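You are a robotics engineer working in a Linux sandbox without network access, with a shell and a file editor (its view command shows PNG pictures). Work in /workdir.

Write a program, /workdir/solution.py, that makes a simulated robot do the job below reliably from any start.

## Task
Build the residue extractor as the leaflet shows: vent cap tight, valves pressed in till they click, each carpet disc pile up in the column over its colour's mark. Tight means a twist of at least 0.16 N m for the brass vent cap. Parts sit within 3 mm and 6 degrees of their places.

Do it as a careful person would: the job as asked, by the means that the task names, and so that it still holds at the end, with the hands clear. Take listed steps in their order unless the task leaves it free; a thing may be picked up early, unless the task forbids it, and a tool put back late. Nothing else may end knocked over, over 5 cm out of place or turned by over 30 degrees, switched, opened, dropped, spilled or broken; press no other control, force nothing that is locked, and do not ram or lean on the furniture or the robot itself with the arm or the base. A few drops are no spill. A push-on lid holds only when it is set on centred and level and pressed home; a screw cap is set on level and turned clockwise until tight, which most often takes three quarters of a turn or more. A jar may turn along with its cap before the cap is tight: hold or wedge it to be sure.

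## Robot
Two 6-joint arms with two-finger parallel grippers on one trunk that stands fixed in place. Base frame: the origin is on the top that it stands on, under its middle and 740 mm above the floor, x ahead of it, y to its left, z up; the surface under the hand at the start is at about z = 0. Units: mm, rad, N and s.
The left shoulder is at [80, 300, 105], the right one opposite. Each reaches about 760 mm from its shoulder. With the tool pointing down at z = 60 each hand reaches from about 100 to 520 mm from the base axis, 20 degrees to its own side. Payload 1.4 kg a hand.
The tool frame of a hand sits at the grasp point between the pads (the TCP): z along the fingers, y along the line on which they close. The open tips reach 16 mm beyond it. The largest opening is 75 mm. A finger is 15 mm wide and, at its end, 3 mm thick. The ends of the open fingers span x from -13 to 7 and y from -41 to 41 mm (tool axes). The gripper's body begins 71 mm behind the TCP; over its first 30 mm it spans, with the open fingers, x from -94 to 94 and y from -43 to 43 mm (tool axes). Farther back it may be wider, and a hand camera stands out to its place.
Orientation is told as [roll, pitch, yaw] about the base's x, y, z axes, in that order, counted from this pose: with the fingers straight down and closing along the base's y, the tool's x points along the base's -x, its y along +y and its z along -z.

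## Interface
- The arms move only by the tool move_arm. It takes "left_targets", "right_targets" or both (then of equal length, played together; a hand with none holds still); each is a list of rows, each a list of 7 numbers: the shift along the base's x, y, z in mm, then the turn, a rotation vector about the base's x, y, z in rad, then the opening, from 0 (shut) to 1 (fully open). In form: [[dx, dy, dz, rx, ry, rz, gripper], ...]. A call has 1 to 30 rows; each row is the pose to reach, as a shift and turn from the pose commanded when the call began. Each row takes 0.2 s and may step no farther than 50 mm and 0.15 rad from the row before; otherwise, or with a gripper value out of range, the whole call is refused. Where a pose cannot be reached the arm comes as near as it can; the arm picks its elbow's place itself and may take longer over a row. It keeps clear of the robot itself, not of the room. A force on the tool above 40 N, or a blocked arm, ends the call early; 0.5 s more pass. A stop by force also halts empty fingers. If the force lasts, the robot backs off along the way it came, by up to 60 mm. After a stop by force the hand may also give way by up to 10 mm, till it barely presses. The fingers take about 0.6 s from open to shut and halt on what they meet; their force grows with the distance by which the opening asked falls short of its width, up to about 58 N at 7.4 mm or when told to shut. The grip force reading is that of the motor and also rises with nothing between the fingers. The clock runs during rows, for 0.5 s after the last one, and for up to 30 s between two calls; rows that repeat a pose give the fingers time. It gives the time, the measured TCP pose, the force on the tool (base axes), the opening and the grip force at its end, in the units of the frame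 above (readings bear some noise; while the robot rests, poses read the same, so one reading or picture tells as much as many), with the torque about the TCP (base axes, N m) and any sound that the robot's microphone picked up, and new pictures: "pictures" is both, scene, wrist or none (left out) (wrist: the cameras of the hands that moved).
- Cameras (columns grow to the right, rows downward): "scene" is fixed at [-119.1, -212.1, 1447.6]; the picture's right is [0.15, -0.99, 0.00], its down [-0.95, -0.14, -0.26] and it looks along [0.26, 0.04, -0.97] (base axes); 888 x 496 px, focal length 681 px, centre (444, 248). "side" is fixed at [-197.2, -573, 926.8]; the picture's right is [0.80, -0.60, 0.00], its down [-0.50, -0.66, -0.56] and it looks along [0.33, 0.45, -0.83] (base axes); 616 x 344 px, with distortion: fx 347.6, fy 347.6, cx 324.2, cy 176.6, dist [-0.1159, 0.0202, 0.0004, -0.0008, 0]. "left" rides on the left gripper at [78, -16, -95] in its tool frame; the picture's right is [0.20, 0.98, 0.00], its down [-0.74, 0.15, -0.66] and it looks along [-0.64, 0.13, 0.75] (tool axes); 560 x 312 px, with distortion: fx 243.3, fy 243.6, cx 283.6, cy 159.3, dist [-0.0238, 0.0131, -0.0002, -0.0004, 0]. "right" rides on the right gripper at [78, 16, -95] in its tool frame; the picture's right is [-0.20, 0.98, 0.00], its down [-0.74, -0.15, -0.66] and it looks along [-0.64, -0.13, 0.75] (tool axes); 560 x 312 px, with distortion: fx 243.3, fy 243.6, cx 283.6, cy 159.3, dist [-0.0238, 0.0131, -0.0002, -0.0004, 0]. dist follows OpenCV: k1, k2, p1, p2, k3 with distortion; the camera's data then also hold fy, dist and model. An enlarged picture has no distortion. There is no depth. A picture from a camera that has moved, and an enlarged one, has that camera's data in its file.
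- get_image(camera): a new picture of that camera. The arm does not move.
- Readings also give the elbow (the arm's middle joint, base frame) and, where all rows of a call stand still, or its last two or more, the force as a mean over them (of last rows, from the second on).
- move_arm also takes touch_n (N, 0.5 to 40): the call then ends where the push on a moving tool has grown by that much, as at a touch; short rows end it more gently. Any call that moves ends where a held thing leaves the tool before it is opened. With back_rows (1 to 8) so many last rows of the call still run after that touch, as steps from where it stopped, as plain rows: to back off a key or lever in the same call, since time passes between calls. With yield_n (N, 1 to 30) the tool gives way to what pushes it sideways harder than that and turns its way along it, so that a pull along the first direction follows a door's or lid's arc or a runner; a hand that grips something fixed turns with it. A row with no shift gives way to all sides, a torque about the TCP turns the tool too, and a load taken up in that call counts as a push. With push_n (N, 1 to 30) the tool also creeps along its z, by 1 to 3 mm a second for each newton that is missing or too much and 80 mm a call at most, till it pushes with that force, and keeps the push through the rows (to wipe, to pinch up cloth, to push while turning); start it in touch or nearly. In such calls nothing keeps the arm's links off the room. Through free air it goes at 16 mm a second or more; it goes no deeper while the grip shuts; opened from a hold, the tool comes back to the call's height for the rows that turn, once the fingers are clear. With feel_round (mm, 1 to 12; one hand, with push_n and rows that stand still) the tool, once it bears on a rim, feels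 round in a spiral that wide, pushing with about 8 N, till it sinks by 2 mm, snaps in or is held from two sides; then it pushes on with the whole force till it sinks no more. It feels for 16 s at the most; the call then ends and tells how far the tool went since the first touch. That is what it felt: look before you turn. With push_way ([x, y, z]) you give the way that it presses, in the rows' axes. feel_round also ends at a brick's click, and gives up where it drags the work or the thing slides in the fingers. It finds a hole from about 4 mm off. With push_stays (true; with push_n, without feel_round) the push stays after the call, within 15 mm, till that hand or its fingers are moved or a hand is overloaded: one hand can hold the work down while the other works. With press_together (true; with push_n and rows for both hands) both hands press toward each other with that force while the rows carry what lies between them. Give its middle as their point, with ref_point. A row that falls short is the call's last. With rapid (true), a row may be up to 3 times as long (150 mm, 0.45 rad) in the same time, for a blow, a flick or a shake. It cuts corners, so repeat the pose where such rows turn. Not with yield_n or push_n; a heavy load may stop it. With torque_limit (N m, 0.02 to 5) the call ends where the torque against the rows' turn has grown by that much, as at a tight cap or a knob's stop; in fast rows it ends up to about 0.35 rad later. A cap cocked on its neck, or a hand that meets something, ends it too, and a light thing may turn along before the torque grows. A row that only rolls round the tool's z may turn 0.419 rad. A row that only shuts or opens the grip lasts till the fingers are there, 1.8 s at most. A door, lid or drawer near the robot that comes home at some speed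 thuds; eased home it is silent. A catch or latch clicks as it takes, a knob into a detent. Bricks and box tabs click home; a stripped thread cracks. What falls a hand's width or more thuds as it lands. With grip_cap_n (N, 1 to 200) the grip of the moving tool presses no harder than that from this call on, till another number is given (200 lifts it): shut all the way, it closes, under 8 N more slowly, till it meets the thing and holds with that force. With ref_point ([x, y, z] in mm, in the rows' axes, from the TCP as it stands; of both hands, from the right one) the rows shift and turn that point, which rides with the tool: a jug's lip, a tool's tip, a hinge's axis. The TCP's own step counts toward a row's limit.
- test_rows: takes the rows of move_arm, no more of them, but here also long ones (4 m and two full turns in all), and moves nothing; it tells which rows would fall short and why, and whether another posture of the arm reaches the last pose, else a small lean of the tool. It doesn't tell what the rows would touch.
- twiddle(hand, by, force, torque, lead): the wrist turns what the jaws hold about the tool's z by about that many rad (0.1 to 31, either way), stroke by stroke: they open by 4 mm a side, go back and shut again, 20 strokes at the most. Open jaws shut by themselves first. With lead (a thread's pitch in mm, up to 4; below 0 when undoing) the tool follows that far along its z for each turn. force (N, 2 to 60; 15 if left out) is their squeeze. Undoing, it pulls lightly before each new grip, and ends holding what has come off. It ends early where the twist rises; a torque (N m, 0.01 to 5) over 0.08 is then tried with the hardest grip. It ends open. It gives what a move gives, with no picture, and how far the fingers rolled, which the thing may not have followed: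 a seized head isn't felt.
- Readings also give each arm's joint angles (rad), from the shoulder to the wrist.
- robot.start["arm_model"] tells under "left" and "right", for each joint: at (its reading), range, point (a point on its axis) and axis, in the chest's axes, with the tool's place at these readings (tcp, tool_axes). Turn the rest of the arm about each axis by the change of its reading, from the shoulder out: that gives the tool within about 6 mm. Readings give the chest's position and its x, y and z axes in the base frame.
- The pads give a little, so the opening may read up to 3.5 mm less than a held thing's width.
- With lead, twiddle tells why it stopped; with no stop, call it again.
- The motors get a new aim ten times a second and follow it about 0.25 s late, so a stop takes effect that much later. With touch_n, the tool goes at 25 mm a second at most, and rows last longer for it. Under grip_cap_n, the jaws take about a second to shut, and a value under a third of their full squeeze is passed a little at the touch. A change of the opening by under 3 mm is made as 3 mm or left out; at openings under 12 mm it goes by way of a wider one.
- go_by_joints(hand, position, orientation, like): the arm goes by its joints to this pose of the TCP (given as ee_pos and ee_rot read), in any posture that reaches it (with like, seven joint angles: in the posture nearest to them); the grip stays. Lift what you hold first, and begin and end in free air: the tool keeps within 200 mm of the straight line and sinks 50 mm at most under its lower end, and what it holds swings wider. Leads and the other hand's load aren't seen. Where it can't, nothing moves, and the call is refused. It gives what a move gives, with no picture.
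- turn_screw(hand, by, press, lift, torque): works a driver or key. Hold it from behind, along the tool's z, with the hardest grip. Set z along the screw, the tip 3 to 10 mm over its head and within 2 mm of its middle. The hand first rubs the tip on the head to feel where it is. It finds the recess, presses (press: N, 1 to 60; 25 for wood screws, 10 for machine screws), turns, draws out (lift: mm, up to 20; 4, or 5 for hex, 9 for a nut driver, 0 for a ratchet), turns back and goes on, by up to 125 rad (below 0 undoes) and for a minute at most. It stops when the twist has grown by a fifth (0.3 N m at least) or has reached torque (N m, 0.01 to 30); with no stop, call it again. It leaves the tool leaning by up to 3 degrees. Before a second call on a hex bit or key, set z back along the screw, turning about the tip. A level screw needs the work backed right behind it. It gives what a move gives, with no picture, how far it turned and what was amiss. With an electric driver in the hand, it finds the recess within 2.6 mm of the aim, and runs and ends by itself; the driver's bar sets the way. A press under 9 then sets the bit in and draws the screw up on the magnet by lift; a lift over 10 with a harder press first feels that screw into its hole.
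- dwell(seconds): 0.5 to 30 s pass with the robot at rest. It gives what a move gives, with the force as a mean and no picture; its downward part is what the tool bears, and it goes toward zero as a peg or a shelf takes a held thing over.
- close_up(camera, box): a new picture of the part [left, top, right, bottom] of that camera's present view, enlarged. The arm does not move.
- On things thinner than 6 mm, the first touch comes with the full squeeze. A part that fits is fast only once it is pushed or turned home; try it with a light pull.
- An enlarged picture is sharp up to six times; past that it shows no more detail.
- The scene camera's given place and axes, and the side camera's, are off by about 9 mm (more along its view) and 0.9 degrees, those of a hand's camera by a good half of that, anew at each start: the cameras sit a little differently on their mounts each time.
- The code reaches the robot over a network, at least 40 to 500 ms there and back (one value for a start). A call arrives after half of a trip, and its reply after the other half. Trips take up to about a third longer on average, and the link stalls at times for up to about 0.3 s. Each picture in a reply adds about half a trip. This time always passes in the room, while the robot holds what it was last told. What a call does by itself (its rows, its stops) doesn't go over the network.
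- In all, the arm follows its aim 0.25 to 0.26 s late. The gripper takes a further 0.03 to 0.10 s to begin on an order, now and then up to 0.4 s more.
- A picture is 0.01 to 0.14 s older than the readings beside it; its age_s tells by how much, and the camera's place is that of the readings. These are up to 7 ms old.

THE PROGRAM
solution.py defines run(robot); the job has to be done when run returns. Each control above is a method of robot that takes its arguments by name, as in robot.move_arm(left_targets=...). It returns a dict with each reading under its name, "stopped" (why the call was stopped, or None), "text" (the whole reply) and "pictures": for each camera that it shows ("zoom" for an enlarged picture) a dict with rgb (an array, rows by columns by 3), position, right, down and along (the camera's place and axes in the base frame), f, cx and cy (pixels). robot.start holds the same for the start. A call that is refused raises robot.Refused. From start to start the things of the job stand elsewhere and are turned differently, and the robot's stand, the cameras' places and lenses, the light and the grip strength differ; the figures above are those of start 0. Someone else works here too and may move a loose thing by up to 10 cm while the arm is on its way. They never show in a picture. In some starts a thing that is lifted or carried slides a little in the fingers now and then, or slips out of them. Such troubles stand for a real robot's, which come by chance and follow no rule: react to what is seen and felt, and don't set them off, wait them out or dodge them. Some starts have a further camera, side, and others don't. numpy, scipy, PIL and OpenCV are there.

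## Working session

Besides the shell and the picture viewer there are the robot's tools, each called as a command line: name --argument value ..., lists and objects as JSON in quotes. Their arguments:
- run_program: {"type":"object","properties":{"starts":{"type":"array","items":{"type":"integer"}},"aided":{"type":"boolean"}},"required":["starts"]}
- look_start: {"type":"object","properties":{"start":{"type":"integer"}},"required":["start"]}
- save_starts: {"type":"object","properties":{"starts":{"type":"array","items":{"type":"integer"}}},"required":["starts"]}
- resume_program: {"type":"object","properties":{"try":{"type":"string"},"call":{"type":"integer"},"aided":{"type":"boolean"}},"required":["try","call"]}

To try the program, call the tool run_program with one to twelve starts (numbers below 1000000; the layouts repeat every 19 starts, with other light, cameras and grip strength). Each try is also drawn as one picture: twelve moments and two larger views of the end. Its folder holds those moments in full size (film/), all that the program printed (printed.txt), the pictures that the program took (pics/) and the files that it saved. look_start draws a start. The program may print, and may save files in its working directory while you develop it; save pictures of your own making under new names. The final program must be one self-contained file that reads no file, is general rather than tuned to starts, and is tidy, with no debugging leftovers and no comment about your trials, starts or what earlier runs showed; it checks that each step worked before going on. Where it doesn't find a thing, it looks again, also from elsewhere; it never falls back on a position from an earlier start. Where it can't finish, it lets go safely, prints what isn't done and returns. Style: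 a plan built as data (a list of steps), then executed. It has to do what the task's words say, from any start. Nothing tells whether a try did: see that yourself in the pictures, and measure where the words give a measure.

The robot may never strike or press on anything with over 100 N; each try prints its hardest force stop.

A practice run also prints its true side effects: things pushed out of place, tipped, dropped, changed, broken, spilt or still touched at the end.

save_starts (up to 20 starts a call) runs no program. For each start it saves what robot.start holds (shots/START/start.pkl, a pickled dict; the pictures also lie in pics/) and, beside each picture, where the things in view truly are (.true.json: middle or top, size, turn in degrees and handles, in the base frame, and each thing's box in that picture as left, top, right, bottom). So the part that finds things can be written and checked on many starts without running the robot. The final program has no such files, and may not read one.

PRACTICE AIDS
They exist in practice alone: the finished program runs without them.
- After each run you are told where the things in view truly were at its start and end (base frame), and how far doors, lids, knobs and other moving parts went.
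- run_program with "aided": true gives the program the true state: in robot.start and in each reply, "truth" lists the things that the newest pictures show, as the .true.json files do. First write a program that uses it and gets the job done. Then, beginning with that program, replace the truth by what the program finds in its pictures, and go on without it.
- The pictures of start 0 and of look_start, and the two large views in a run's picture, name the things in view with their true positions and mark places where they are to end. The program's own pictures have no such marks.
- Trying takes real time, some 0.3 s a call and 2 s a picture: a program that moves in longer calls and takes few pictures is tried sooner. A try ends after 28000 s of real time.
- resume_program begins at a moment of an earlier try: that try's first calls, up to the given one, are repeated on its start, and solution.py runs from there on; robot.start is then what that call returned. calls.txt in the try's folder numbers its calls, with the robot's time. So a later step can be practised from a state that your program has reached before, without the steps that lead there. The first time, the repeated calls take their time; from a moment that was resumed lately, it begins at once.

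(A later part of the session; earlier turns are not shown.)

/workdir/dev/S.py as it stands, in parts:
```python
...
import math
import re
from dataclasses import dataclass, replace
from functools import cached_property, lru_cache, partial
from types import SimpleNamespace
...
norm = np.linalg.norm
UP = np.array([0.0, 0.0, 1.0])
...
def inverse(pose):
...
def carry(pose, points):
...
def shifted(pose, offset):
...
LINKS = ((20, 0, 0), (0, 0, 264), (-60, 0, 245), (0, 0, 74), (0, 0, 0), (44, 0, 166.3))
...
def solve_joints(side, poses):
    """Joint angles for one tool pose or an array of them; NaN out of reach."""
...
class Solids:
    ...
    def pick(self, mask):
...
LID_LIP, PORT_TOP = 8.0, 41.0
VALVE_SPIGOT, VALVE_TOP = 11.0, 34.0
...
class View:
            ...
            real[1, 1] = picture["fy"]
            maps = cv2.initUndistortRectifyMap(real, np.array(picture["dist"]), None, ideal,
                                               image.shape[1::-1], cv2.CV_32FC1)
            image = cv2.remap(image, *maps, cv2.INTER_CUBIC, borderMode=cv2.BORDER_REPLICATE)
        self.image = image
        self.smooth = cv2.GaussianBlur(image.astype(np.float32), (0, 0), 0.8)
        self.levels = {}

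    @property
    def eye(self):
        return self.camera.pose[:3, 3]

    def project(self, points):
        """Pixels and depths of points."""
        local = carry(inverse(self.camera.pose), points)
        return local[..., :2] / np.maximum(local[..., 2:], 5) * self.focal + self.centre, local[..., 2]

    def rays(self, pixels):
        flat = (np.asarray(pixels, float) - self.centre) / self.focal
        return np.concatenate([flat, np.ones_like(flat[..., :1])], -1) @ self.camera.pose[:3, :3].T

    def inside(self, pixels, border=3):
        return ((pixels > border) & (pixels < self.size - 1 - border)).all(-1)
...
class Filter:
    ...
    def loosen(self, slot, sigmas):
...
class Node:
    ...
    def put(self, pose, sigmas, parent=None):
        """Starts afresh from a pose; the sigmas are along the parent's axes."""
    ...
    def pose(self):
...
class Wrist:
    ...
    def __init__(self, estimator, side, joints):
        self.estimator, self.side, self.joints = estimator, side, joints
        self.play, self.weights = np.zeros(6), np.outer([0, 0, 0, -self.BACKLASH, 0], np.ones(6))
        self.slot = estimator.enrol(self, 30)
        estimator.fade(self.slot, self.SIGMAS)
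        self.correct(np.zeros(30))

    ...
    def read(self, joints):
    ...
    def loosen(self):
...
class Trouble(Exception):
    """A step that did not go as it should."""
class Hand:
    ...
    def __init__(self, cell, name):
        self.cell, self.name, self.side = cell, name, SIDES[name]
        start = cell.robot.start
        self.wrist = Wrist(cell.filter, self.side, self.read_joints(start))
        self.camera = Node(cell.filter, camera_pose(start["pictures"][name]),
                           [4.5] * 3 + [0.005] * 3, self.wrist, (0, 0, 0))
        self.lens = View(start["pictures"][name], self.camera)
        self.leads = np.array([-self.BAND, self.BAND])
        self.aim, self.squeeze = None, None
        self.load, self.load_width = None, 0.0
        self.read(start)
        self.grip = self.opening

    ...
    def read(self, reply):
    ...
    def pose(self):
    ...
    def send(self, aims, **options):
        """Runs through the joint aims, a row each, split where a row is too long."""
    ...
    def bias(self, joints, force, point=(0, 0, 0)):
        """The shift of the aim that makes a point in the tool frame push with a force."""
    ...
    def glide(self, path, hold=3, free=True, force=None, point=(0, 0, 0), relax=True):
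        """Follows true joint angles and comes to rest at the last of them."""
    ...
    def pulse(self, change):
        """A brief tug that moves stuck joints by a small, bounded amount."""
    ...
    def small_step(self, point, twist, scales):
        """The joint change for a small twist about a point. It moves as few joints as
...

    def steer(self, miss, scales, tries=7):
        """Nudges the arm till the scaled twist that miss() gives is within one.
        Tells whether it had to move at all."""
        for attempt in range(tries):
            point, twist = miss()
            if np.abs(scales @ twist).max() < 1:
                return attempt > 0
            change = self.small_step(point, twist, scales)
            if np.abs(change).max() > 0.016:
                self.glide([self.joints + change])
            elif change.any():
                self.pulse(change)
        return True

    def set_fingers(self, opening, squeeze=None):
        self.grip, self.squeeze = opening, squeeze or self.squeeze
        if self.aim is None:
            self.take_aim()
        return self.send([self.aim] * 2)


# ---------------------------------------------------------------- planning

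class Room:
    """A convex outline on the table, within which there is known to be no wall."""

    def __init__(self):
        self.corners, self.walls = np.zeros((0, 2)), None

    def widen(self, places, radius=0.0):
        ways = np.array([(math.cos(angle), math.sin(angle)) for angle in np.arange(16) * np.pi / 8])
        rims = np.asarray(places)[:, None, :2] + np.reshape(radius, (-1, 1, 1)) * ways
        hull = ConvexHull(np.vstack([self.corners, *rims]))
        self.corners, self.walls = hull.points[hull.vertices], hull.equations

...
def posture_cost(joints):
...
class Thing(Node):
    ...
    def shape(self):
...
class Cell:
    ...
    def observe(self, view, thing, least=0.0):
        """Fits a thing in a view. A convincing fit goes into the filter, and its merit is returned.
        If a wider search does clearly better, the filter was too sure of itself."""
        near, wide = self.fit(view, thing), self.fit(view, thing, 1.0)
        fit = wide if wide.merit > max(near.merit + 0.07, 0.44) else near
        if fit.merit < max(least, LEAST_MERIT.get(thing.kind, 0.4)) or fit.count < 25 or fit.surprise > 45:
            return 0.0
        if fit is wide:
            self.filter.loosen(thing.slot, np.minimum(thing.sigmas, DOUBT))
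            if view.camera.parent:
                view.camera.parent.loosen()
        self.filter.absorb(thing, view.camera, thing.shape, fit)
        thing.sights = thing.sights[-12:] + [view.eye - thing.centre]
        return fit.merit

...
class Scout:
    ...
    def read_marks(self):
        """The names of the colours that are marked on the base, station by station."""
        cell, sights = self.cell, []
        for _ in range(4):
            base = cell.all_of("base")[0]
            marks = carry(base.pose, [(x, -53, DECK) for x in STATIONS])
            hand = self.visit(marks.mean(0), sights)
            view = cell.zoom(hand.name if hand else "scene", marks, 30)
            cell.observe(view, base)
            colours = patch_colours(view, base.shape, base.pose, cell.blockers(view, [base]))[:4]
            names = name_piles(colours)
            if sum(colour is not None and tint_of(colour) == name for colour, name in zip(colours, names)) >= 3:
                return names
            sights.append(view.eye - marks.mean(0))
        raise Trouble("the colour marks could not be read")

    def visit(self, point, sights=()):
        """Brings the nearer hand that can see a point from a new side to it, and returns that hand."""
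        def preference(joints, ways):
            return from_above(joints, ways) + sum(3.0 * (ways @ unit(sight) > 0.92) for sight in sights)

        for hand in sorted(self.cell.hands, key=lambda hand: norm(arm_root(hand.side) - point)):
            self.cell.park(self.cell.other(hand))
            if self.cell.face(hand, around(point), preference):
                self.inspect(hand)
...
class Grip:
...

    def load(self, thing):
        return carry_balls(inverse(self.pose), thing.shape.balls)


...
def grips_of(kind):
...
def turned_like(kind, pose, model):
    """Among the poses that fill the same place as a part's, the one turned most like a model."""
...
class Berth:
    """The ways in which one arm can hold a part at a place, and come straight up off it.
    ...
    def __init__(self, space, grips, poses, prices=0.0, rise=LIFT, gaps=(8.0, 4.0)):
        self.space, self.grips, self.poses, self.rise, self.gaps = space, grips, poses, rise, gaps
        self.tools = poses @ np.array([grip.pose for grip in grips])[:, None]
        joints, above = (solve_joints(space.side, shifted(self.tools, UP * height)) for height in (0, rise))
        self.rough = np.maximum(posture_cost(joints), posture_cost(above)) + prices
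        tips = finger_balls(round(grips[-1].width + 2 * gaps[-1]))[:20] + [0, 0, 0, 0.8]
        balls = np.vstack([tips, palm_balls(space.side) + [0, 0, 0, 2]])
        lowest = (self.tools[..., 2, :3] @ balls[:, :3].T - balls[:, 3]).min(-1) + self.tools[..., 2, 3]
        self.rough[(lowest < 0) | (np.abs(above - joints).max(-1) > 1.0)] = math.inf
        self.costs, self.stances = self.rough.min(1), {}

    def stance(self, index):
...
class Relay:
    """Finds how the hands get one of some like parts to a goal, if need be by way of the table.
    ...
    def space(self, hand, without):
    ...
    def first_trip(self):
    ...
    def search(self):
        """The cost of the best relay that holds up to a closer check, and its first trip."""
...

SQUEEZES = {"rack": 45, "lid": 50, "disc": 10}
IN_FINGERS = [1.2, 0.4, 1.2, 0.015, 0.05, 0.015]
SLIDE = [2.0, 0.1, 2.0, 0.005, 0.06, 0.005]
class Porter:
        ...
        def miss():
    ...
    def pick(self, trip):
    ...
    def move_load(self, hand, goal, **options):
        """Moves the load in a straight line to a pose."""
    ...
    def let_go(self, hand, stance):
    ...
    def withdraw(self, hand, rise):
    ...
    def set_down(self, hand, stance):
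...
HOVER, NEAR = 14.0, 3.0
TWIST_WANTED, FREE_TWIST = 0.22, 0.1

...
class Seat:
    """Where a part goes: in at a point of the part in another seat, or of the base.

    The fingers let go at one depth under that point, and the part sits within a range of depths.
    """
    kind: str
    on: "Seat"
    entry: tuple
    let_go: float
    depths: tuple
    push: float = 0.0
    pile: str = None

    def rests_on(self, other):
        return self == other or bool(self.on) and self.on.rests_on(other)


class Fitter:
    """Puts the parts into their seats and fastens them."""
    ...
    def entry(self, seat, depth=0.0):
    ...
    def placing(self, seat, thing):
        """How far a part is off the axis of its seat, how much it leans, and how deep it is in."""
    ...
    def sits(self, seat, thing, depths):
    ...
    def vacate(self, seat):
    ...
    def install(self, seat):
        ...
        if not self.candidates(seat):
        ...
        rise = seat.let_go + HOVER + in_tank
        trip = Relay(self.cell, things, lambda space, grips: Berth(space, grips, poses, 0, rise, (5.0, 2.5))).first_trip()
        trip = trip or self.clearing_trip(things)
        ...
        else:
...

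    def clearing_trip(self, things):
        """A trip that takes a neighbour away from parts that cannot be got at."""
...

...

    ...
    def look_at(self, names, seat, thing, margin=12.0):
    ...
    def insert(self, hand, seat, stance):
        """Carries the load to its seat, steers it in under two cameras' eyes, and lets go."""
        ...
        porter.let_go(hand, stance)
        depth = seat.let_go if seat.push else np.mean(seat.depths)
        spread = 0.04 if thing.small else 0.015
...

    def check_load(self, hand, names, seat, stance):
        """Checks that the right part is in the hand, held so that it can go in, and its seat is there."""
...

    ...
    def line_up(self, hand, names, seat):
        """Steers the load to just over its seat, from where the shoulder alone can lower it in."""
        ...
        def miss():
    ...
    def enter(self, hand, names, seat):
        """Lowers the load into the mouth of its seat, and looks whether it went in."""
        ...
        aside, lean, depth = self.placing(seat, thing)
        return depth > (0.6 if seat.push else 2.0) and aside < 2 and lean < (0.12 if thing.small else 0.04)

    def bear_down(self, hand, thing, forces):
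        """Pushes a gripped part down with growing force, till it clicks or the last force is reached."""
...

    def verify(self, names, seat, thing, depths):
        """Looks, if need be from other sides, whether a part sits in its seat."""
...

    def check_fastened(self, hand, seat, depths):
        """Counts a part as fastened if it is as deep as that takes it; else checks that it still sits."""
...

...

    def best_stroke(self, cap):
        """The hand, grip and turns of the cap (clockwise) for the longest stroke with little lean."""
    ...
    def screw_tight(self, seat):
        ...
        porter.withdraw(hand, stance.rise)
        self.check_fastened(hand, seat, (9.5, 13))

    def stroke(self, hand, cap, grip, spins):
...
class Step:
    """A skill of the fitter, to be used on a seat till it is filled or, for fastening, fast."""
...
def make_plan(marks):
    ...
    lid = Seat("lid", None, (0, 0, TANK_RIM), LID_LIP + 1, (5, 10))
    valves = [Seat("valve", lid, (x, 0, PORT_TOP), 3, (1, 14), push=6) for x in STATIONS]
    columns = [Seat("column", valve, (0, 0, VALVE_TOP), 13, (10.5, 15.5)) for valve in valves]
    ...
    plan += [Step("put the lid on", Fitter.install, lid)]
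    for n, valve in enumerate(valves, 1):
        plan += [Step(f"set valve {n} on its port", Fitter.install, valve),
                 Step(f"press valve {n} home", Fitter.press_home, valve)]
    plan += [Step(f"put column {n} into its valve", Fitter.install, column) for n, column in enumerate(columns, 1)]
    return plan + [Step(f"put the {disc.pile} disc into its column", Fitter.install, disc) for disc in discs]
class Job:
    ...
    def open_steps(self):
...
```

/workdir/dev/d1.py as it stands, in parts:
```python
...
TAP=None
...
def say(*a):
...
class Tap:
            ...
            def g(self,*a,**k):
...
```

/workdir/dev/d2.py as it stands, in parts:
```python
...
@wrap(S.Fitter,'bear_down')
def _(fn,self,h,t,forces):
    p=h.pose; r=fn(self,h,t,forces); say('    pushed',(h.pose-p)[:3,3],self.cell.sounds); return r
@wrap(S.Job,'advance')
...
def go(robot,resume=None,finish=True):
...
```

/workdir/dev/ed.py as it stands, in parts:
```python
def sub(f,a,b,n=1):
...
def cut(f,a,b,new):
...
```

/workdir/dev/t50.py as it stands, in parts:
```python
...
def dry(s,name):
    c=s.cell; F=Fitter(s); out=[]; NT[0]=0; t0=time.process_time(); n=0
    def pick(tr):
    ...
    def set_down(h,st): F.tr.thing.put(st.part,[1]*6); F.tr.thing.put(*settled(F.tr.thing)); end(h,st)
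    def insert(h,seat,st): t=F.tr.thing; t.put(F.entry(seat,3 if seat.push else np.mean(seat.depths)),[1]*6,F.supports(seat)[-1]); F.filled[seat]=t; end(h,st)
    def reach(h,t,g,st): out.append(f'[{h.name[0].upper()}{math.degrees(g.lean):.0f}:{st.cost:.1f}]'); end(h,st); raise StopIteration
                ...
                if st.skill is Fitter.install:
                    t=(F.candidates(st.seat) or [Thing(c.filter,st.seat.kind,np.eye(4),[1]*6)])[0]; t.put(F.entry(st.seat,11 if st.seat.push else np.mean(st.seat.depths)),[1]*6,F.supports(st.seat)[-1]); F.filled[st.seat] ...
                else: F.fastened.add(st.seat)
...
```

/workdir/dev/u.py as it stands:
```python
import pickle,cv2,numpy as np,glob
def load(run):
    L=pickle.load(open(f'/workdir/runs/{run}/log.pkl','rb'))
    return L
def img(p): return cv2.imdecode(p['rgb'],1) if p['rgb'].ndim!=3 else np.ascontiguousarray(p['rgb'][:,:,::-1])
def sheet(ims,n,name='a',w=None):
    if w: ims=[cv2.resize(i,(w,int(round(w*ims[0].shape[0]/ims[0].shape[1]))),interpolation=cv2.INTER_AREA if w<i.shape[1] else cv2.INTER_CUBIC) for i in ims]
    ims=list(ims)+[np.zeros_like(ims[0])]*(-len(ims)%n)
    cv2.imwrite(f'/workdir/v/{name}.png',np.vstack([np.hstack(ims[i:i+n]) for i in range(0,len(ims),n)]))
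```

```bash
cd /workdir/dev; cat ed.py; cat > e1.py <<'EOF'
from ed import sub, cut
sub('p1_geometry.py','import re\n','import re\nfrom contextlib import contextmanager\n')
# wide rule
sub('p9_cell.py','''        fit = wide if wide.merit > max(near.merit + 0.07, 0.44) else near
''','''        better = wide.merit > max(near.merit + (0.15 if near.merit > 0.5 else 0.07), 0.44)
        fit = wide if better and (thing.small or wide.weakest > 0.35 and wide.count >= 60) else near
''')
sub('p4_vision.py','np.outer([0, 0, 0, -self.BACKLASH, 0], np.ones(6))','np.outer([0, 0, 0, -0.6 * self.BACKLASH, 0], np.ones(6))')
# leads, mishaps
sub('p7_hand.py','''        self.load, self.load_width = None, 0.0
        self.read(start)''','''        self.load, self.load_width, self.mishaps = None, 0.0, []
        self.read(start)''')
cut('p7_hand.py','    def steer(self','    def set_fingers','''    def steer(self, miss, scales, tries=7):
        """Nudges the arm till the scaled twist that miss() gives is within one.
        If that fails, it may have met something, and what it felt is not learnt."""
        leads = self.leads.copy()
        for _ in range(tries):
            point, twist = miss()
            if np.abs(scales @ twist).max() < 1:
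                return
            change = self.small_step(point, twist, scales)
            if np.abs(change).max() > 0.016:
                self.glide([self.joints + change])
            elif change.any():
                self.pulse(change)
        if np.abs(scales @ miss()[1]).max() > 3:
            self.leads = leads

    @contextmanager
    def trying(self, tool):
        """Remembers the tool pose if there is trouble at it."""
        try:
            yield
        except Trouble:
            self.mishaps.append(tool)
            raise

    def wariness(self, tools):
        """What tool poses cost for being like those at which there was trouble."""
        cost = np.zeros(tools.shape[:-2])
        for mishap in self.mishaps:
            near = norm(tools[..., :3, 3] - mishap[:3, 3], axis=-1) < 25
            cost += near * (0.7 + 2 * np.exp(-(norm(tools[..., :3, :3] - mishap[:3, :3], axis=(-2, -1)) / 0.6) ** 2))
        return cost

''')
sub('p11_carry.py','''posture_cost(above)) + prices
''','''posture_cost(above)) + prices + space.hand.wariness(self.tools)
''')
sub('p11_carry.py','''    def load(self, thing):
''','''    @property
    def lever(self):
        """How far the wrist is from the part's axis."""
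        return norm(carry(self.pose, np.negative(LINKS[5]) - LINKS[3])[:2])

    def load(self, thing):
''')
sub('p12_work.py','SQUEEZES = {"rack": 45, "lid": 50, "disc": 10}','SQUEEZES = {"rack": 45, "lid": 50, "valve": 55, "disc": 10}')
sub('p13_fit.py','''    push: float = 0.0
''','''    snaps: bool = False
''')
cut('p13_fit.py','        trip = Relay(self.cell, things, lambda','    def clearing_trip','''        prices = [[(3.0 if seat.snaps else 0.6) * max(0.0, (grip.lever / 240) ** 2 - 0.35)] for grip in grips_of(seat.kind)]
        relay = Relay(self.cell, things, lambda space, grips: Berth(space, grips, poses, prices, rise, (5.0, 2.5)))
        trip = relay.first_trip() or self.clearing_trip(things)
        with trip.hand.trying(trip.take.tool):
            self.porter.pick(trip)
        with trip.hand.trying(trip.put.tool):
            if trip.final:
                self.insert(trip.hand, seat, trip.put)
            else:
                self.porter.set_down(trip.hand, trip.put)

''')
cut('p13_fit.py','        for _ in range(4):\n            self.line_up','    def check_load','''        for _ in range(4):
            self.line_up(hand, names, seat)
            if self.enter(hand, names, seat) and (not seat.snaps or self.bear_down(hand, thing)):
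                break
            porter.move_load(hand, shifted(thing.pose, UP * (NEAR + max(2.0, self.placing(seat, thing)[2]))), free=False)
            cell.filter.loosen(thing.slot, SLIDE)
            self.look_at(names, seat, thing, 20)
        else:
            raise Trouble(f"the {seat.kind} would not go in")
        if seat.let_go > 5 and not seat.snaps:
            porter.move_load(hand, self.entry(seat, seat.let_go), free=False)
        porter.let_go(hand, stance)
        spread = 0.04 if thing.small else 0.015
        home = turned_like(seat.kind, self.entry(seat, np.mean(seat.depths)), thing.pose)
        thing.put(home, [1, 1, 3, spread, spread, 0.01], support)
        porter.withdraw(hand, max(stance.rise, 25))
        if not self.verify(names, seat, thing, seat.depths):
            raise Trouble(f"the {seat.kind} does not sit right")
        self.filled[seat] = thing

''')
sub('p13_fit.py','(0.6 if seat.push else 2.0)','(0.6 if seat.snaps else 2.0)')
cut('p13_fit.py','    def bear_down','    def verify','''    def bear_down(self, hand, thing):
        """Pushes a gripped part straight down with growing force, and tells whether it clicked."""
        cell, start, shift = self.cell, hand.pose, np.zeros(3)
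        foot, cell.sounds = carry(inverse(start), thing.pose[:3, 3]), ""
        for force in PUSHES:
            goal = solve_joints(hand.side, shifted(start, UP * (shift[2] - 1)))
            hand.glide([goal], free=False, force=-UP * force, point=foot, relax=False)
            shift = carry(hand.pose, foot) - carry(start, foot)
            if re.search("snap|click", cell.sounds) or shift[2] < -22 or norm(shift[:2]) > 10:
                break
        push = hand.bias(hand.joints, -UP * force, foot)
        hand.send([hand.rest_aim + push * share for share in (1.05, 1.05, 0.8, 0.55, 0.3)])
        hand.send([hand.rest_aim])
        return bool(re.search("snap|click", cell.sounds))

''')
cut('p13_fit.py','    def check_fastened','    def best_stroke','')
sub('p13_fit.py','''        self.check_fastened(hand, seat, (9.5, 13))
''','''        if not self.verify([hand.name], seat, cap, (9.5, 13)):
            if cap not in cell.things or not self.sits(seat, cap, seat.depths):
                self.vacate(seat)
            raise Trouble("the cap is not screwed down")
        self.fastened.add(seat)
''')
sub('p13_fit.py','TWIST_WANTED, FREE','PUSHES = (5, 10, 15, 19, 23, 26, 29, 32, 35)\nTWIST_WANTED, FREE')
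sub('p14_plan.py','Seat("valve", lid, (x, 0, PORT_TOP), 3, (1, 14), push=6)','Seat("valve", lid, (x, 0, PORT_TOP), VALVE_SPIGOT, (9, 13), snaps=True)')
cut('p14_plan.py','    for n, valve in enumerate','    plan += [Step(f"put column','''    plan += [Step(f"press valve {n} into its port", Fitter.install, valve) for n, valve in enumerate(valves, 1)]
''')
EOF
cp -r ../src ../src_bak1; python e1.py; python build.py
python - <<'EOF'
import re
s=open('/workdir/dev/d2.py').read()
s=s.replace("def _(fn,self,h,t,forces):\n    p=h.pose; r=fn(self,h,t,forces)","def _(fn,self,h,t):\n    p=h.pose; r=fn(self,h,t)")
open('/workdir/dev/d2.py','w').write(s)
s=open('/workdir/dev/t50.py').read()
s=s.replace("3 if seat.push else np.mean(seat.depths)","np.mean(seat.depths)").replace("11 if st.seat.push else np.mean(st.seat.depths)","np.mean(st.seat.depths)")
s=s.replace("    c=s.cell; F=Fitter(s)","    for h in s.cell.hands: h.mishaps=[]\n    c=s.cell; F=Fitter(s)")
open('/workdir/dev/t50.py','w').write(s)
EOF
python -c "
from S import *
print(sorted({(round(math.degrees(math.atan2(-g.pose[0,2],-g.pose[2,2]))),round(g.lever)) for g in grips_of('valve')}))"
ls ../runs/*/scout.pkl | wc -l; time python t50.py 023
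```

```text
def sub(f,a,b,n=1):
    f='/workdir/src/'+f if not f.startswith('/') else f
    s=open(f).read(); assert s.count(a)>=1,(f,a); open(f,'w').write(s.replace(a,b,n))
def cut(f,a,b,new):
    f='/workdir/src/'+f; s=open(f).read(); i=s.index(a); j=s.index(b,i) if b else len(s); open(f,'w').write(s[:i]+new+s[j:])
[(-136, 203), (-136, 207), (-128, 222), (-128, 226), (-120, 237), (-120, 241), (-112, 247), (-112, 251), (-104, 252), (-104, 256), (-96, 252), (-96, 256), (-88, 248), (-88, 251), (-80, 238), (-80, 241), (-72, 224), (-72, 227), (-64, 206), (-64, 208), (-56, 183), (-56, 185), (-48, 157), (-48, 159), (-40, 128), (-40, 129), (-32, 97), (-24, 63), (-16, 28), (-16, 29), (-8, 6), (-8, 8), (0, 42), (0, 43), (8, 76), (8, 78), (16, 109), (16, 111), (24, 139), (24, 142), (32, 167), (32, 171), (40, 192), (40, 196), (48, 213), (48, 217), (56, 230), (56, 234), (64, 242), (64, 246), (72, 250), (72, 254), (80, 253), (80, 256), (88, 251), (88, 254), (96, 244), (96, 247)]
18
/workdir/runs/023_start214Traceback (most recent call last):
  File "/workdir/dev/t50.py", line 52, in job
    try: return dry(load(d),d.split('/')[-1]+f' L{int(d.split("start")[1])%19}')
                    ~~~~^^^
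  File "/workdir/dev/t50.py", line 20, in load
    s=pickle.load(open(sorted(glob.glob(d+'/cp/*.pkl'))[0],'rb')).scout
      ~~~~~~~~~~~^^^^^^^^^^^^^^^^^^^^^^^^^^^^^^^^^^^^^^^^^^^^^^^^
AttributeError: Can't get attribute 'Fitter.press_home' on <module 'S' from '/workdir/dev/S.py'>

/workdir/runs/023_start222Traceback (most recent call last):
  File "/workdir/dev/t50.py", line 52, in job
    try: return dry(load(d),d.split('/')[-1]+f' L{int(d.split("start")[1])%19}')
                    ~~~~^^^
  File "/workdir/dev/t50.py", line 20, in load
    s=pickle.load(open(sorted(glob.glob(d+'/cp/*.pkl'))[0],'rb')).scout
      ~~~~~~~~~~~^^^^^^^^^^^^^^^^^^^^^^^^^^^^^^^^^^^^^^^^^^^^^^^^
AttributeError: Can't get attribute 'Fitter.press_home' on <module 'S' from '/workdir/dev/S.py'>

/workdir/runs/023_start224Traceback (most recent call last):
  File "/workdir/dev/t50.py", line 52, in job
    try: return dry(load(d),d.split('/')[-1]+f' L{int(d.split("start")[1])%19}')
                    ~~~~^^^
  File "/workdir/dev/t50.py", line 20, in load
    s=pickle.load(open(sorted(glob.glob(d+'/cp/*.pkl'))[0],'rb')).scout
      ~~~~~~~~~~~^^^^^^^^^^^^^^^^^^^^^^^^^^^^^^^^^^^^^^^^^^^^^^^^
AttributeError: Can't get attribute 'Fitter.press_home' on <module 'S' from '/workdir/dev/S.py'>

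/workdir/runs/023_start225Traceback (most recent call last):
  File "/workdir/dev/t50.py", line 52, in job
    try: return dry(load(d),d.split('/')[-1]+f' L{int(d.split("start")[1])%19}')
                    ~~~~^^^
  File "/workdir/dev/t50.py", line 20, in load
    s=pickle.load(open(sorted(glob.glob(d+'/cp/*.pkl'))[0],'rb')).scout
      ~~~~~~~~~~~^^^^^^^^^^^^^^^^^^^^^^^^^^^^^^^^^^^^^^^^^^^^^^^^
AttributeError: Can't get attribute 'Fitter.press_home' on <module 'S' from '/workdir/dev/S.py'>

real	0m0.546s
user	0m0.718s
sys	0m0.042s
```

```bash
cd /workdir/dev; cat >> d1.py <<'EOF'
S.Fitter.press_home=None
EOF
time python t50.py 023
```

```text
023_start214 L5 trips 20 tests 110 cpu 9 capL32:0.2+0.0 stroke26 [R0:0.0] racL24:0.0+0.1 viaL16:0.0+0.1 viaR16:0.0+0.2 viaR24:0.0+0.2 viaL24:0.0+0.1 lidR16:0.1+0.0 valL56:0.2+0.9 valR72:0.1+1.8 valL72:0.1+1.9 valL~112:0.0+0.2 valR56:0.1+0.9 colL32:0.0+0.0 colR40:0.2+0.0 colL32:0.0+0.1 colL32:0.0+0.1 disL24:0.0+1.8 disR24:0.1+1.9 disR24:0.0+1.8 disR32:0.7+2.2
023_start222 L13 trips 20 tests 211 cpu 11 capL40:0.0+0.0 stroke26 [R0:0.0] racR24:0.1+0.1 viaR16:0.0+0.1 viaL24:0.0+0.1 viaR32:0.2+0.2 viaR16:0.0+0.2 lidR8:0.1+0.1 valL72:0.1+1.7 valL80:0.0+2.3 valL72:0.0+3.3 valL~96:0.5+0.1 valR56:0.2+0.9 colR32:0.0+0.0 colL32:0.0+0.1 colL32:0.0+0.1 colR32:0.0+0.1 disL40:0.2+2.3 disR24:0.5+1.8 disR24:0.0+1.8 disR24:0.0+1.8
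023_start224 L15 trips 20 tests 60 cpu 16 capR16:0.0+0.0 stroke26 [R0:0.0] racR16:0.0+0.0 viaR16:0.0+0.1 viaR16:0.0+0.2 viaR24:0.0+0.2 viaR16:0.0+0.2 lidR8:0.1+0.1 valL72:0.1+1.8 valL48:0.5+2.0 valL80:0.2+2.3 valL~88:0.5+0.1 valR56:0.1+0.9 colR32:0.0+0.0 colL32:0.1+0.1 colL40:0.0+0.0 colR40:0.0+0.2 disR32:0.1+2.7 disR24:1.1+1.8 disR24:0.0+1.8 disR24:0.0+1.8
023_start225 L16 trips 20 tests 120 cpu 29 capR16:0.5+0.2 stroke26 [R0:0.0] racR16:0.0+0.0 viaR16:0.0+0.2 viaR16:0.0+0.3 viaR24:0.0+0.5 viaR16:0.0+0.2 lidR8:0.1+0.1 valL56:0.5+0.8 valR48:0.1+2.1 valL72:0.7+2.0 valL96:0.0+2.8 colR32:0.0+0.0 colL48:0.0+0.1 colL56:0.0+0.4 colR40:0.2+1.3 disR~24:1.0+0.1 disR24:0.0+1.8 disR24:0.0+1.9 disR40:0.6+3.1 disR24:0.0+1.9
real	0m40.232s
user	1m5.608s
sys	0m0.211s
```

```bash
cd /workdir/dev; cat >> d2.py <<'EOF'
def trimmed(skip=(),tmax=1e9,tries=5):
    global STOP
    def stop(job):
        job.plan=[s for s in job.plan if s.seat.kind not in skip]
        for s in job.open_steps()[:1]:
            if job.tries.get(s,0)>=tries:
                say('  SKIPPING',s.title); print('SKIP',s.title); job.plan=[p for p in job.plan if not p.seat.rests_on(s.seat)]
        return d1.TAP.t>tmax
    STOP=stop
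EOF
cat > ../solution.py <<'EOF'
import sys; sys.path.insert(0,'/workdir/dev'); import d2
d2.S.MOST_TROUBLES=10; d2.trimmed(('cap','rack','vial'),1350,4)
def run(robot): d2.go(robot)
EOF
```

```text
(no output)
```

run_program --starts '[228,229,231,232,234,235,236,237,238,239,242,245]'

```text
start 228: the program ran to its end; ended at 781 s after 532 calls; force stops 3, the hardest at 42 N; side effects: res valve2 is still touched; picture: runs/024_start228/film.png
truly, at the start (base frame, mm): orange vial rack middle [435.0, -8.0, 31.0], turned -83.0 degrees; white extractor lid middle [452.0, -270.0, 21.0], turned -80.0 degrees; collecting vial middle [157.0, -217.0, 28.0], turned -144.0 degrees; filter column middle [489.0, 264.0, 34.0], turned -159.0 degrees; blue carpet disc middle [206.0, -507.0, 7.0], turned -50.0 degrees; collecting vial middle [134.0, -425.0, 28.0], turned 143.0 degrees; filter column middle [402.0, 263.0, 34.0], turned 126.0 degrees; yellow carpet disc middle [401.0, -402.0, 10.0], turned -180.0 degrees; collecting vial middle [139.0, -99.0, 28.0], turned 180.0 degrees; filter column middle [222.0, 36.0, 34.0], turned -166.0 degrees; red carpet disc middle [454.0, -411.0, 7.0], turned -65.0 degrees; collecting vial middle [244.0, -337.0, 28.0], turned -111.0 degrees; filter column middle [95.0, 114.0, 34.0], turned 6.0 degrees; green carpet disc middle [420.0, -458.0, 7.0], turned 37.0 degrees; teal flow valve middle [179.0, -35.0, 10.0], turned -144.0 degrees; teal flow valve middle [318.0, 69.0, 10.0], turned -85.0 degrees
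truly, at the end (base frame, mm): orange vial rack middle [435.0, -8.0, 31.0], turned -83.0 degrees; white extractor lid middle [287.0, 419.0, 94.0], turned 102.0 degrees; collecting vial middle [157.0, -217.0, 28.0], turned -144.0 degrees; filter column middle [489.0, 264.0, 34.0], turned -159.0 degrees; blue carpet disc middle [206.0, -507.0, 7.0], turned -50.0 degrees; collecting vial middle [134.0, -425.0, 28.0], turned 143.0 degrees; filter column middle [431.0, 280.0, 12.0], turned 121.0 degrees; yellow carpet disc middle [401.0, -402.0, 10.0], turned -180.0 degrees; collecting vial middle [139.0, -99.0, 28.0], turned 180.0 degrees; filter column middle [222.0, 36.0, 34.0], turned -166.0 degrees; red carpet disc middle [454.0, -411.0, 7.0], turned -65.0 degrees; collecting vial middle [244.0, -337.0, 28.0], turned -111.0 degrees; filter column middle [23.0, 68.0, 11.0], turned -143.0 degrees; green carpet disc middle [420.0, -458.0, 7.0], turned 37.0 degrees; teal flow valve middle [179.0, -35.0, 10.0], turned -144.0 degrees; teal flow valve middle [78.0, 130.0, 10.0], turned 70.0 degrees
Trouble: the right arm was stopped: stopped in row 4 (right hand): the held thing left the tool; the commanded pose is now the measured one
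Trouble: the left arm was stopped: stopped in row 4 (left hand): the arm was blocked; the commanded pose is now the measured one
Trouble: the left arm did not get where it was sent
Trouble: the left arm was stopped: stopped in row 9 (left hand): the force on the tool passed its limit at 42 N (the readings are from after the stop); the commanded pose is now the measured one
Trouble: the left arm was stopped: stopped in row 8 (left hand): the force on the tool passed its limit at 42 N (the readings are from after the stop); the commanded pose is now the measured one
Trouble: the left arm was stopped: stopped in row 8 (left hand): the force on the tool passed its limit at 42 N (the readings are from after the stop); the commanded pose is now the measured one
Trouble: the left arm did not get where it was sent
Trouble: the left arm did not get where it was sent
Trouble: the left arm did not get where it was sent
Trouble: the left arm did not get where it was sent
Trouble: the left arm did not get where it was sent
Not done: press valve 1 into its port; press valve 2 into its port; press valve 3 into its port; press valve 4 into its port; put column 1 into its valve; put column 2 into its valve; put column 3 into its valve; put column 4 into its valve; put the blue disc into its column; put the yellow disc into its column; put the red disc into its column; put the green disc into its column

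start 229: the program ran to its end; ended at 1267 s after 1311 calls; force stops 2, the hardest at 44 N; side effects: none; picture: runs/024_start229/film.png
truly, at the start (base frame, mm): orange vial rack middle [410.0, 114.0, 31.0], turned 180.0 degrees; white extractor lid middle [419.0, -110.0, 21.0], turned 100.0 degrees; collecting vial middle [130.0, -394.0, 28.0], turned 101.0 degrees; filter column middle [158.0, 196.0, 34.0], turned 11.0 degrees; blue carpet disc middle [448.0, -434.0, 7.0], turned 69.0 degrees; collecting vial middle [170.0, -91.0, 28.0], turned 49.0 degrees; filter column middle [379.0, 254.0, 42.0], turned 3.0 degrees; yellow carpet disc middle [134.0, -163.0, 7.0], turned -53.0 degrees; collecting vial middle [287.0, -278.0, 28.0], turned 35.0 degrees; filter column middle [290.0, 343.0, 34.0], turned 121.0 degrees; red carpet disc middle [143.0, -348.0, 7.0], turned -48.0 degrees; collecting vial middle [456.0, -343.0, 28.0], turned 161.0 degrees; filter column middle [432.0, 38.0, 34.0], turned 137.0 degrees; green carpet disc middle [433.0, -243.0, 7.0], turned -98.0 degrees; teal flow valve middle [149.0, 14.0, 10.0], turned 5.0 degrees; teal flow valve middle [161.0, 267.0, 10.0], turned 85.0 degrees
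truly, at the end (base frame, mm): orange vial rack middle [410.0, 114.0, 31.0], turned 180.0 degrees; white extractor lid middle [108.0, 157.0, 29.0], turned 25.0 degrees; collecting vial middle [130.0, -394.0, 28.0], turned 101.0 degrees; filter column middle [149.0, 263.0, 12.0], turned 56.0 degrees; blue carpet disc middle [448.0, -434.0, 7.0], turned 69.0 degrees; collecting vial middle [170.0, -91.0, 28.0], turned 50.0 degrees; filter column middle [379.0, 254.0, 42.0], turned 3.0 degrees; yellow carpet disc middle [134.0, -163.0, 7.0], turned -53.0 degrees; collecting vial middle [287.0, -278.0, 28.0], turned 35.0 degrees; filter column middle [290.0, 343.0, 34.0], turned 121.0 degrees; red carpet disc middle [143.0, -348.0, 7.0], turned -48.0 degrees; collecting vial middle [456.0, -343.0, 28.0], turned 161.0 degrees; filter column middle [432.0, 38.0, 34.0], turned 137.0 degrees; green carpet disc middle [433.0, -243.0, 7.0], turned -98.0 degrees; teal flow valve middle [-101.0, 162.0, 10.0], turned 153.0 degrees; teal flow valve middle [162.0, 95.0, 10.0], turned 180.0 degrees
Trouble: the valve is no longer where it was
Trouble: there is no room for the fingers at the valve
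Trouble: the left arm was stopped: stopped in row 4 (left hand): the arm was blocked; the commanded pose is now the measured one
Trouble: the left arm was stopped: stopped in row 6 (left hand): the force on the tool passed its limit at 44 N (the readings are from after the stop); the commanded pose is now the measured one
Trouble: the left arm was stopped: stopped in row 7 (left hand): the force on the tool passed its limit at 41 N (the readings are from after the stop); the commanded pose is now the measured one
Trouble: the valve is no longer where it was
SKIP press valve 1 into its port
Trouble: the column is no longer where it was
Trouble: the left arm did not get where it was sent
Trouble: the lid was not seen under the valve
Trouble: the left arm was stopped: stopped in row 26 (left hand): the arm was blocked (arm near the other arm); the commanded pose is now the measured one
Not done: press valve 2 into its port; press valve 3 into its port; press valve 4 into its port; put column 2 into its valve; put column 3 into its valve; put column 4 into its valve; put the yellow disc into its column; put the red disc into its column; put the green disc into its column

start 231: the program ran to its end; ended at 1532 s after 1485 calls; force stops 0; side effects: none; picture: runs/024_start231/film.png
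truly, at the start (base frame, mm): orange vial rack middle [378.0, -32.0, 31.0], turned -90.0 degrees; white extractor lid middle [425.0, -286.0, 21.0], turned -97.0 degrees; collecting vial middle [508.0, -495.0, 28.0], turned -108.0 degrees; filter column middle [230.0, 280.0, 34.0], turned -66.0 degrees; blue carpet disc middle [410.0, -442.0, 7.0], turned 85.0 degrees; collecting vial middle [121.0, -144.0, 28.0], turned -136.0 degrees; filter column middle [450.0, 74.0, 34.0], turned -19.0 degrees; yellow carpet disc middle [161.0, -423.0, 7.0], turned 132.0 degrees; collecting vial middle [503.0, -447.0, 28.0], turned 130.0 degrees; filter column middle [87.0, -2.0, 34.0], turned 123.0 degrees; red carpet disc middle [147.0, -471.0, 7.0], turned -155.0 degrees; collecting vial middle [444.0, -122.0, 28.0], turned 71.0 degrees; filter column middle [212.0, 118.0, 42.0], turned 98.0 degrees; green carpet disc middle [202.0, -393.0, 7.0], turned 66.0 degrees; teal flow valve middle [308.0, 259.0, 10.0], turned 128.0 degrees; teal flow valve middle [134.0, 201.0, 10.0], turned -168.0 degrees
truly, at the end (base frame, mm): orange vial rack middle [378.0, -32.0, 31.0], turned -90.0 degrees; white extractor lid middle [290.0, -110.0, 101.0], turned -90.0 degrees; collecting vial middle [508.0, -495.0, 28.0], turned -108.0 degrees; filter column middle [230.0, 280.0, 34.0], turned -66.0 degrees; blue carpet disc middle [292.0, -170.0, 195.0], turned -12.0 degrees; collecting vial middle [121.0, -144.0, 28.0], turned -136.0 degrees; filter column middle [291.0, -170.0, 164.0], turned -21.0 degrees; yellow carpet disc middle [316.0, -161.0, 102.0], turned -120.0 degrees; collecting vial middle [503.0, -447.0, 28.0], turned 130.0 degrees; filter column middle [290.0,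 -130.0, 164.0], turned 166.0 degrees; red carpet disc middle [147.0, -471.0, 7.0], turned -155.0 degrees; collecting vial middle [444.0, -122.0, 28.0], turned 71.0 degrees; filter column middle [290.0, -90.0, 164.0], turned 97.0 degrees; green carpet disc middle [202.0, -393.0, 7.0], turned 66.0 degrees; teal flow valve middle [290.0, -130.0, 127.0], turned -178.0 degrees; teal flow valve middle [131.0, 216.0, 10.0], turned 102.0 degrees
Trouble: there is no room for the fingers at the valve
Trouble: the fingers have missed the valve
Trouble: the left arm did not get where it was sent
Trouble: there is no room for the fingers at the valve
SKIP press valve 4 into its port
Trouble: the column is no longer where it was
Trouble: the disc does not sit right
Trouble: the fingers did not close on the disc as they should
Trouble: the fingers did not close on the disc as they should
SKIP put the blue disc into its column
Trouble: the disc does not sit right
Not done: put the yellow disc into its column; put the red disc into its column

start 232: the program ran to its end; ended at 988 s after 690 calls; force stops 0; side effects: none; picture: runs/024_start232/film.png
truly, at the start (base frame, mm): orange vial rack middle [390.0, -235.0, 31.0], turned 91.0 degrees; white extractor lid middle [444.0, -455.0, 21.0], turned -88.0 degrees; collecting vial middle [433.0, -589.0, 28.0], turned 156.0 degrees; filter column middle [241.0, 100.0, 34.0], turned -69.0 degrees; blue carpet disc middle [440.0, -677.0, 7.0], turned -137.0 degrees; collecting vial middle [186.0, -192.0, 28.0], turned -115.0 degrees; filter column middle [439.0, 115.0, 34.0], turned -64.0 degrees; collecting vial middle [135.0, -487.0, 28.0], turned -156.0 degrees; filter column middle [93.0, -140.0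, 11.0], turned 169.0 degrees; red carpet disc middle [235.0, -702.0, 7.0], turned -155.0 degrees; collecting vial middle [141.0, -293.0, 28.0], turned -168.0 degrees; filter column middle [176.0, 7.0, 11.0], turned -144.0 degrees; green carpet disc middle [374.0, -449.0, 7.0], turned 113.0 degrees; teal flow valve middle [457.0, -86.0, 10.0], turned -116.0 degrees; teal flow valve middle [135.0, -57.0, 10.0], turned 62.0 degrees; teal flow valve middle [312.0, 55.0, 10.0], turned -164.0 degrees
truly, at the end (base frame, mm): orange vial rack middle [390.0, -235.0, 31.0], turned 91.0 degrees; white extractor lid middle [198.0, -251.0, 29.0], turned -91.0 degrees; collecting vial middle [433.0, -589.0, 28.0], turned 156.0 degrees; filter column middle [241.0, 100.0, 34.0], turned -69.0 degrees; blue carpet disc middle [440.0, -677.0, 7.0], turned -137.0 degrees; collecting vial middle [137.0, -205.0, 11.0], turned 179.0 degrees; filter column middle [439.0, 115.0, 34.0], turned -64.0 degrees; yellow carpet disc middle [143.0, -383.0, 7.0], turned 173.0 degrees; collecting vial middle [135.0, -487.0, 28.0], turned -156.0 degrees; filter column middle [93.0, -140.0, 11.0], turned 169.0 degrees; red carpet disc middle [235.0, -702.0, 7.0], turned -155.0 degrees; collecting vial middle [141.0, -293.0, 28.0], turned -168.0 degrees; filter column middle [176.0, 7.0, 11.0], turned -144.0 degrees; green carpet disc middle [374.0, -449.0, 7.0], turned 113.0 degrees; teal flow valve middle [90.0, 96.0, 9.0], turned -179.0 degrees; teal flow valve middle [185.0, 217.0, 9.0], turned 92.0 degrees
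Trouble: the right arm did not get where it was sent
Trouble: the left arm was stopped: stopped in row 4 (left hand): the arm was blocked; the commanded pose is now the measured one
Trouble: the lid was not seen under the valve
Trouble: the lid was not seen under the valve
SKIP press valve 1 into its port
Trouble: the lid was not seen under the valve
Trouble: the lid was not seen under the valve
Trouble: the lid was not seen under the valve
Trouble: the lid was not seen under the valve
SKIP press valve 2 into its port
Trouble: the lid was not seen under the valve
Trouble: the right arm did not get where it was sent
Not done: press valve 3 into its port; press valve 4 into its port; put column 3 into its valve; put column 4 into its valve; put the red disc into its column; put the green disc into its column

start 234: the program ran to its end; ended at 894 s after 385 calls; force stops 0; side effects: none; picture: runs/024_start234/film.png
truly, at the start (base frame, mm): orange vial rack middle [441.0, 31.0, 31.0], turned -89.0 degrees; white extractor lid middle [435.0, -205.0, 21.0], turned -90.0 degrees; collecting vial middle [462.0, -440.0, 28.0], turned 56.0 degrees; filter column middle [230.0, 265.0, 34.0], turned 102.0 degrees; blue carpet disc middle [269.0, -347.0, 7.0], turned 78.0 degrees; collecting vial middle [244.0, -289.0, 28.0], turned 169.0 degrees; filter column middle [211.0, 146.0, 42.0], turned 37.0 degrees; yellow carpet disc middle [179.0, -428.0, 7.0], turned 100.0 degrees; collecting vial middle [309.0, -269.0, 28.0], turned -101.0 degrees; filter column middle [375.0, -28.0, 34.0], turned 25.0 degrees; red carpet disc middle [156.0, -363.0, 7.0], turned -30.0 degrees; collecting vial middle [428.0, -351.0, 28.0], turned 2.0 degrees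; filter column middle [145.0, 126.0, 42.0], turned -72.0 degrees; green carpet disc middle [175.0, -144.0, 7.0], turned -128.0 degrees; teal flow valve middle [485.0, 200.0, 10.0], turned 170.0 degrees; teal flow valve middle [130.0, -110.0, 10.0], turned 75.0 degrees
truly, at the end (base frame, mm): orange vial rack middle [441.0, 31.0, 31.0], turned -89.0 degrees; white extractor lid middle [435.0, -205.0, 21.0], turned -90.0 degrees; collecting vial middle [462.0, -440.0, 28.0], turned 56.0 degrees; filter column middle [230.0, 265.0, 34.0], turned 102.0 degrees; blue carpet disc middle [269.0, -347.0, 7.0], turned 78.0 degrees; collecting vial middle [244.0, -289.0, 28.0], turned 169.0 degrees; filter column middle [211.0, 146.0, 42.0], turned 37.0 degrees; yellow carpet disc middle [179.0, -428.0, 7.0], turned 100.0 degrees; collecting vial middle [309.0, -269.0, 28.0], turned -101.0 degrees; filter column middle [375.0, -28.0, 34.0], turned 25.0 degrees; red carpet disc middle [156.0, -363.0, 7.0], turned -30.0 degrees; collecting vial middle [428.0, -351.0, 28.0], turned 2.0 degrees; filter column middle [145.0, 126.0, 42.0], turned -72.0 degrees; green carpet disc middle [175.0, -144.0, 7.0], turned -128.0 degrees; teal flow valve middle [485.0, 200.0, 10.0], turned 170.0 degrees; teal flow valve middle [130.0, -110.0, 10.0], turned 75.0 degrees
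Trouble: the left arm did not get where it was sent
Trouble: the left arm did not get where it was sent
Trouble: the left arm did not get where it was sent
Trouble: the left arm did not get where it was sent
Trouble: the left arm did not get where it was sent
Trouble: the left arm did not get where it was sent
Trouble: the left arm did not get where it was sent
Trouble: the left arm did not get where it was sent
Trouble: the left arm did not get where it was sent
Trouble: the left arm did not get where it was sent
Not done: the whole job

start 235: the program ran to its end; ended at 1425 s after 937 calls; force stops 0; side effects: none; picture: runs/024_start235/film.png
truly, at the start (base frame, mm): orange vial rack middle [446.0, 66.0, 31.0], turned -86.0 degrees; white extractor lid middle [421.0, -144.0, 21.0], turned -71.0 degrees; collecting vial middle [133.0, -193.0, 28.0], turned -26.0 degrees; filter column middle [466.0, 276.0, 34.0], turned -139.0 degrees; blue carpet disc middle [283.0, -282.0, 7.0], turned 171.0 degrees; collecting vial middle [184.0, -95.0, 28.0], turned 171.0 degrees; filter column middle [370.0, 344.0, 34.0], turned -167.0 degrees; yellow carpet disc middle [313.0, -424.0, 7.0], turned 170.0 degrees; collecting vial middle [465.0, -342.0, 28.0], turned -37.0 degrees; filter column middle [155.0, 352.0, 34.0], turned 23.0 degrees; red carpet disc middle [224.0, -366.0, 11.0], turned -107.0 degrees; collecting vial middle [466.0, -406.0, 28.0], turned -50.0 degrees; filter column middle [210.0, 374.0, 34.0], turned 157.0 degrees; green carpet disc middle [180.0, -190.0, 7.0], turned 35.0 degrees; teal flow valve middle [573.0, 314.0, 10.0], turned 105.0 degrees; teal flow valve middle [149.0, 164.0, 10.0], turned -176.0 degrees
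truly, at the end (base frame, mm): orange vial rack middle [446.0, 66.0, 31.0], turned -86.0 degrees; white extractor lid middle [290.0, -10.0, 101.0], turned -90.0 degrees; collecting vial middle [133.0, -193.0, 28.0], turned -26.0 degrees; filter column middle [291.0, 51.0, 164.0], turned 180.0 degrees; blue carpet disc middle [283.0, -282.0, 7.0], turned 171.0 degrees; collecting vial middle [184.0, -95.0, 28.0], turned 171.0 degrees; filter column middle [370.0, 344.0, 34.0], turned -167.0 degrees; yellow carpet disc middle [313.0, -424.0, 7.0], turned 170.0 degrees; collecting vial middle [465.0, -342.0, 28.0], turned -37.0 degrees; filter column middle [155.0, 352.0, 34.0], turned 23.0 degrees; red carpet disc middle [224.0, -366.0, 11.0], turned -107.0 degrees; collecting vial middle [466.0, -406.0, 28.0], turned -50.0 degrees; filter column middle [291.0, 11.0, 164.0], turned 10.0 degrees; green carpet disc middle [180.0, -190.0, 7.0], turned 35.0 degrees; teal flow valve middle [291.0, 50.0, 127.0], turned 139.0 degrees; teal flow valve middle [290.0, -30.0, 127.0], turned 173.0 degrees
Trouble: the valve would not go in
Trouble: the valve would not go in
Trouble: the right arm did not get where it was sent
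Trouble: the right arm did not get where it was sent
Not done: put column 3 into its valve; put column 4 into its valve; put the blue disc into its column; put the yellow disc into its column; put the red disc into its column; put the green disc into its column

start 236: the program ran to its end; ended at 1399 s after 1246 calls; force stops 0; side effects: none; picture: runs/024_start236/film.png
truly, at the start (base frame, mm): orange vial rack middle [437.0, -26.0, 31.0], turned -93.0 degrees; white extractor lid middle [435.0, -255.0, 21.0], turned -90.0 degrees; collecting vial middle [133.0, 16.0, 28.0], turned 56.0 degrees; filter column middle [187.0, 57.0, 34.0], turned -22.0 degrees; blue carpet disc middle [409.0, -479.0, 7.0], turned 37.0 degrees; collecting vial middle [540.0, -438.0, 28.0], turned 14.0 degrees; filter column middle [317.0, 61.0, 34.0], turned -161.0 degrees; yellow carpet disc middle [134.0, -286.0, 7.0], turned 165.0 degrees; collecting vial middle [368.0, -182.0, 28.0], turned -164.0 degrees; filter column middle [126.0, 202.0, 34.0], turned 21.0 degrees; red carpet disc middle [162.0, -401.0, 7.0], turned -133.0 degrees; collecting vial middle [248.0, -326.0, 28.0], turned -26.0 degrees; filter column middle [508.0, 131.0, 34.0], turned -87.0 degrees; green carpet disc middle [197.0, -213.0, 7.0], turned 5.0 degrees; teal flow valve middle [373.0, -57.0, 10.0], turned 178.0 degrees; teal flow valve middle [546.0, 240.0, 10.0], turned -49.0 degrees
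truly, at the end (base frame, mm): orange vial rack middle [437.0, -26.0, 31.0], turned -93.0 degrees; white extractor lid middle [211.0, 326.0, 30.0], turned -88.0 degrees; collecting vial middle [133.0, 16.0, 28.0], turned 56.0 degrees; filter column middle [174.0, 51.0, 12.0], turned 68.0 degrees; blue carpet disc middle [409.0, -479.0, 7.0], turned 37.0 degrees; collecting vial middle [540.0, -438.0, 28.0], turned 14.0 degrees; filter column middle [317.0, 61.0, 34.0], turned -161.0 degrees; yellow carpet disc middle [134.0, -286.0, 7.0], turned 165.0 degrees; collecting vial middle [368.0, -182.0, 28.0], turned -164.0 degrees; filter column middle [126.0, 202.0, 34.0], turned 21.0 degrees; red carpet disc middle [162.0, -401.0, 7.0], turned -133.0 degrees; collecting vial middle [248.0, -326.0, 28.0], turned -26.0 degrees; filter column middle [508.0, 131.0, 34.0], turned -87.0 degrees; green carpet disc middle [197.0, -213.0, 7.0], turned 5.0 degrees; teal flow valve middle [373.0, -57.0, 10.0], turned 178.0 degrees; teal flow valve middle [409.0, -266.0, 10.0], turned 179.0 degrees
Trouble: the left arm was stopped: stopped in row 4 (left hand): the arm was blocked; the commanded pose is now the measured one
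Trouble: the left arm did not get where it was sent
Trouble: no free path for the right arm
Trouble: the valve would not go in
SKIP press valve 1 into its port
Trouble: the lid was not seen under the valve
Trouble: the lid was not seen under the valve
Trouble: the fingers have missed the valve
Trouble: the valve is no longer where it was
SKIP press valve 2 into its port
Trouble: the lid was not seen under the valve
Trouble: the lid was not seen under the valve
Not done: press valve 3 into its port; press valve 4 into its port; put column 3 into its valve; put column 4 into its valve; put the red disc into its column; put the green disc into its column

start 237: the program ran to its end; ended at 629 s after 701 calls; force stops 8, the hardest at 44 N; side effects: res valve0 is still touched; picture: runs/024_start237/film.png
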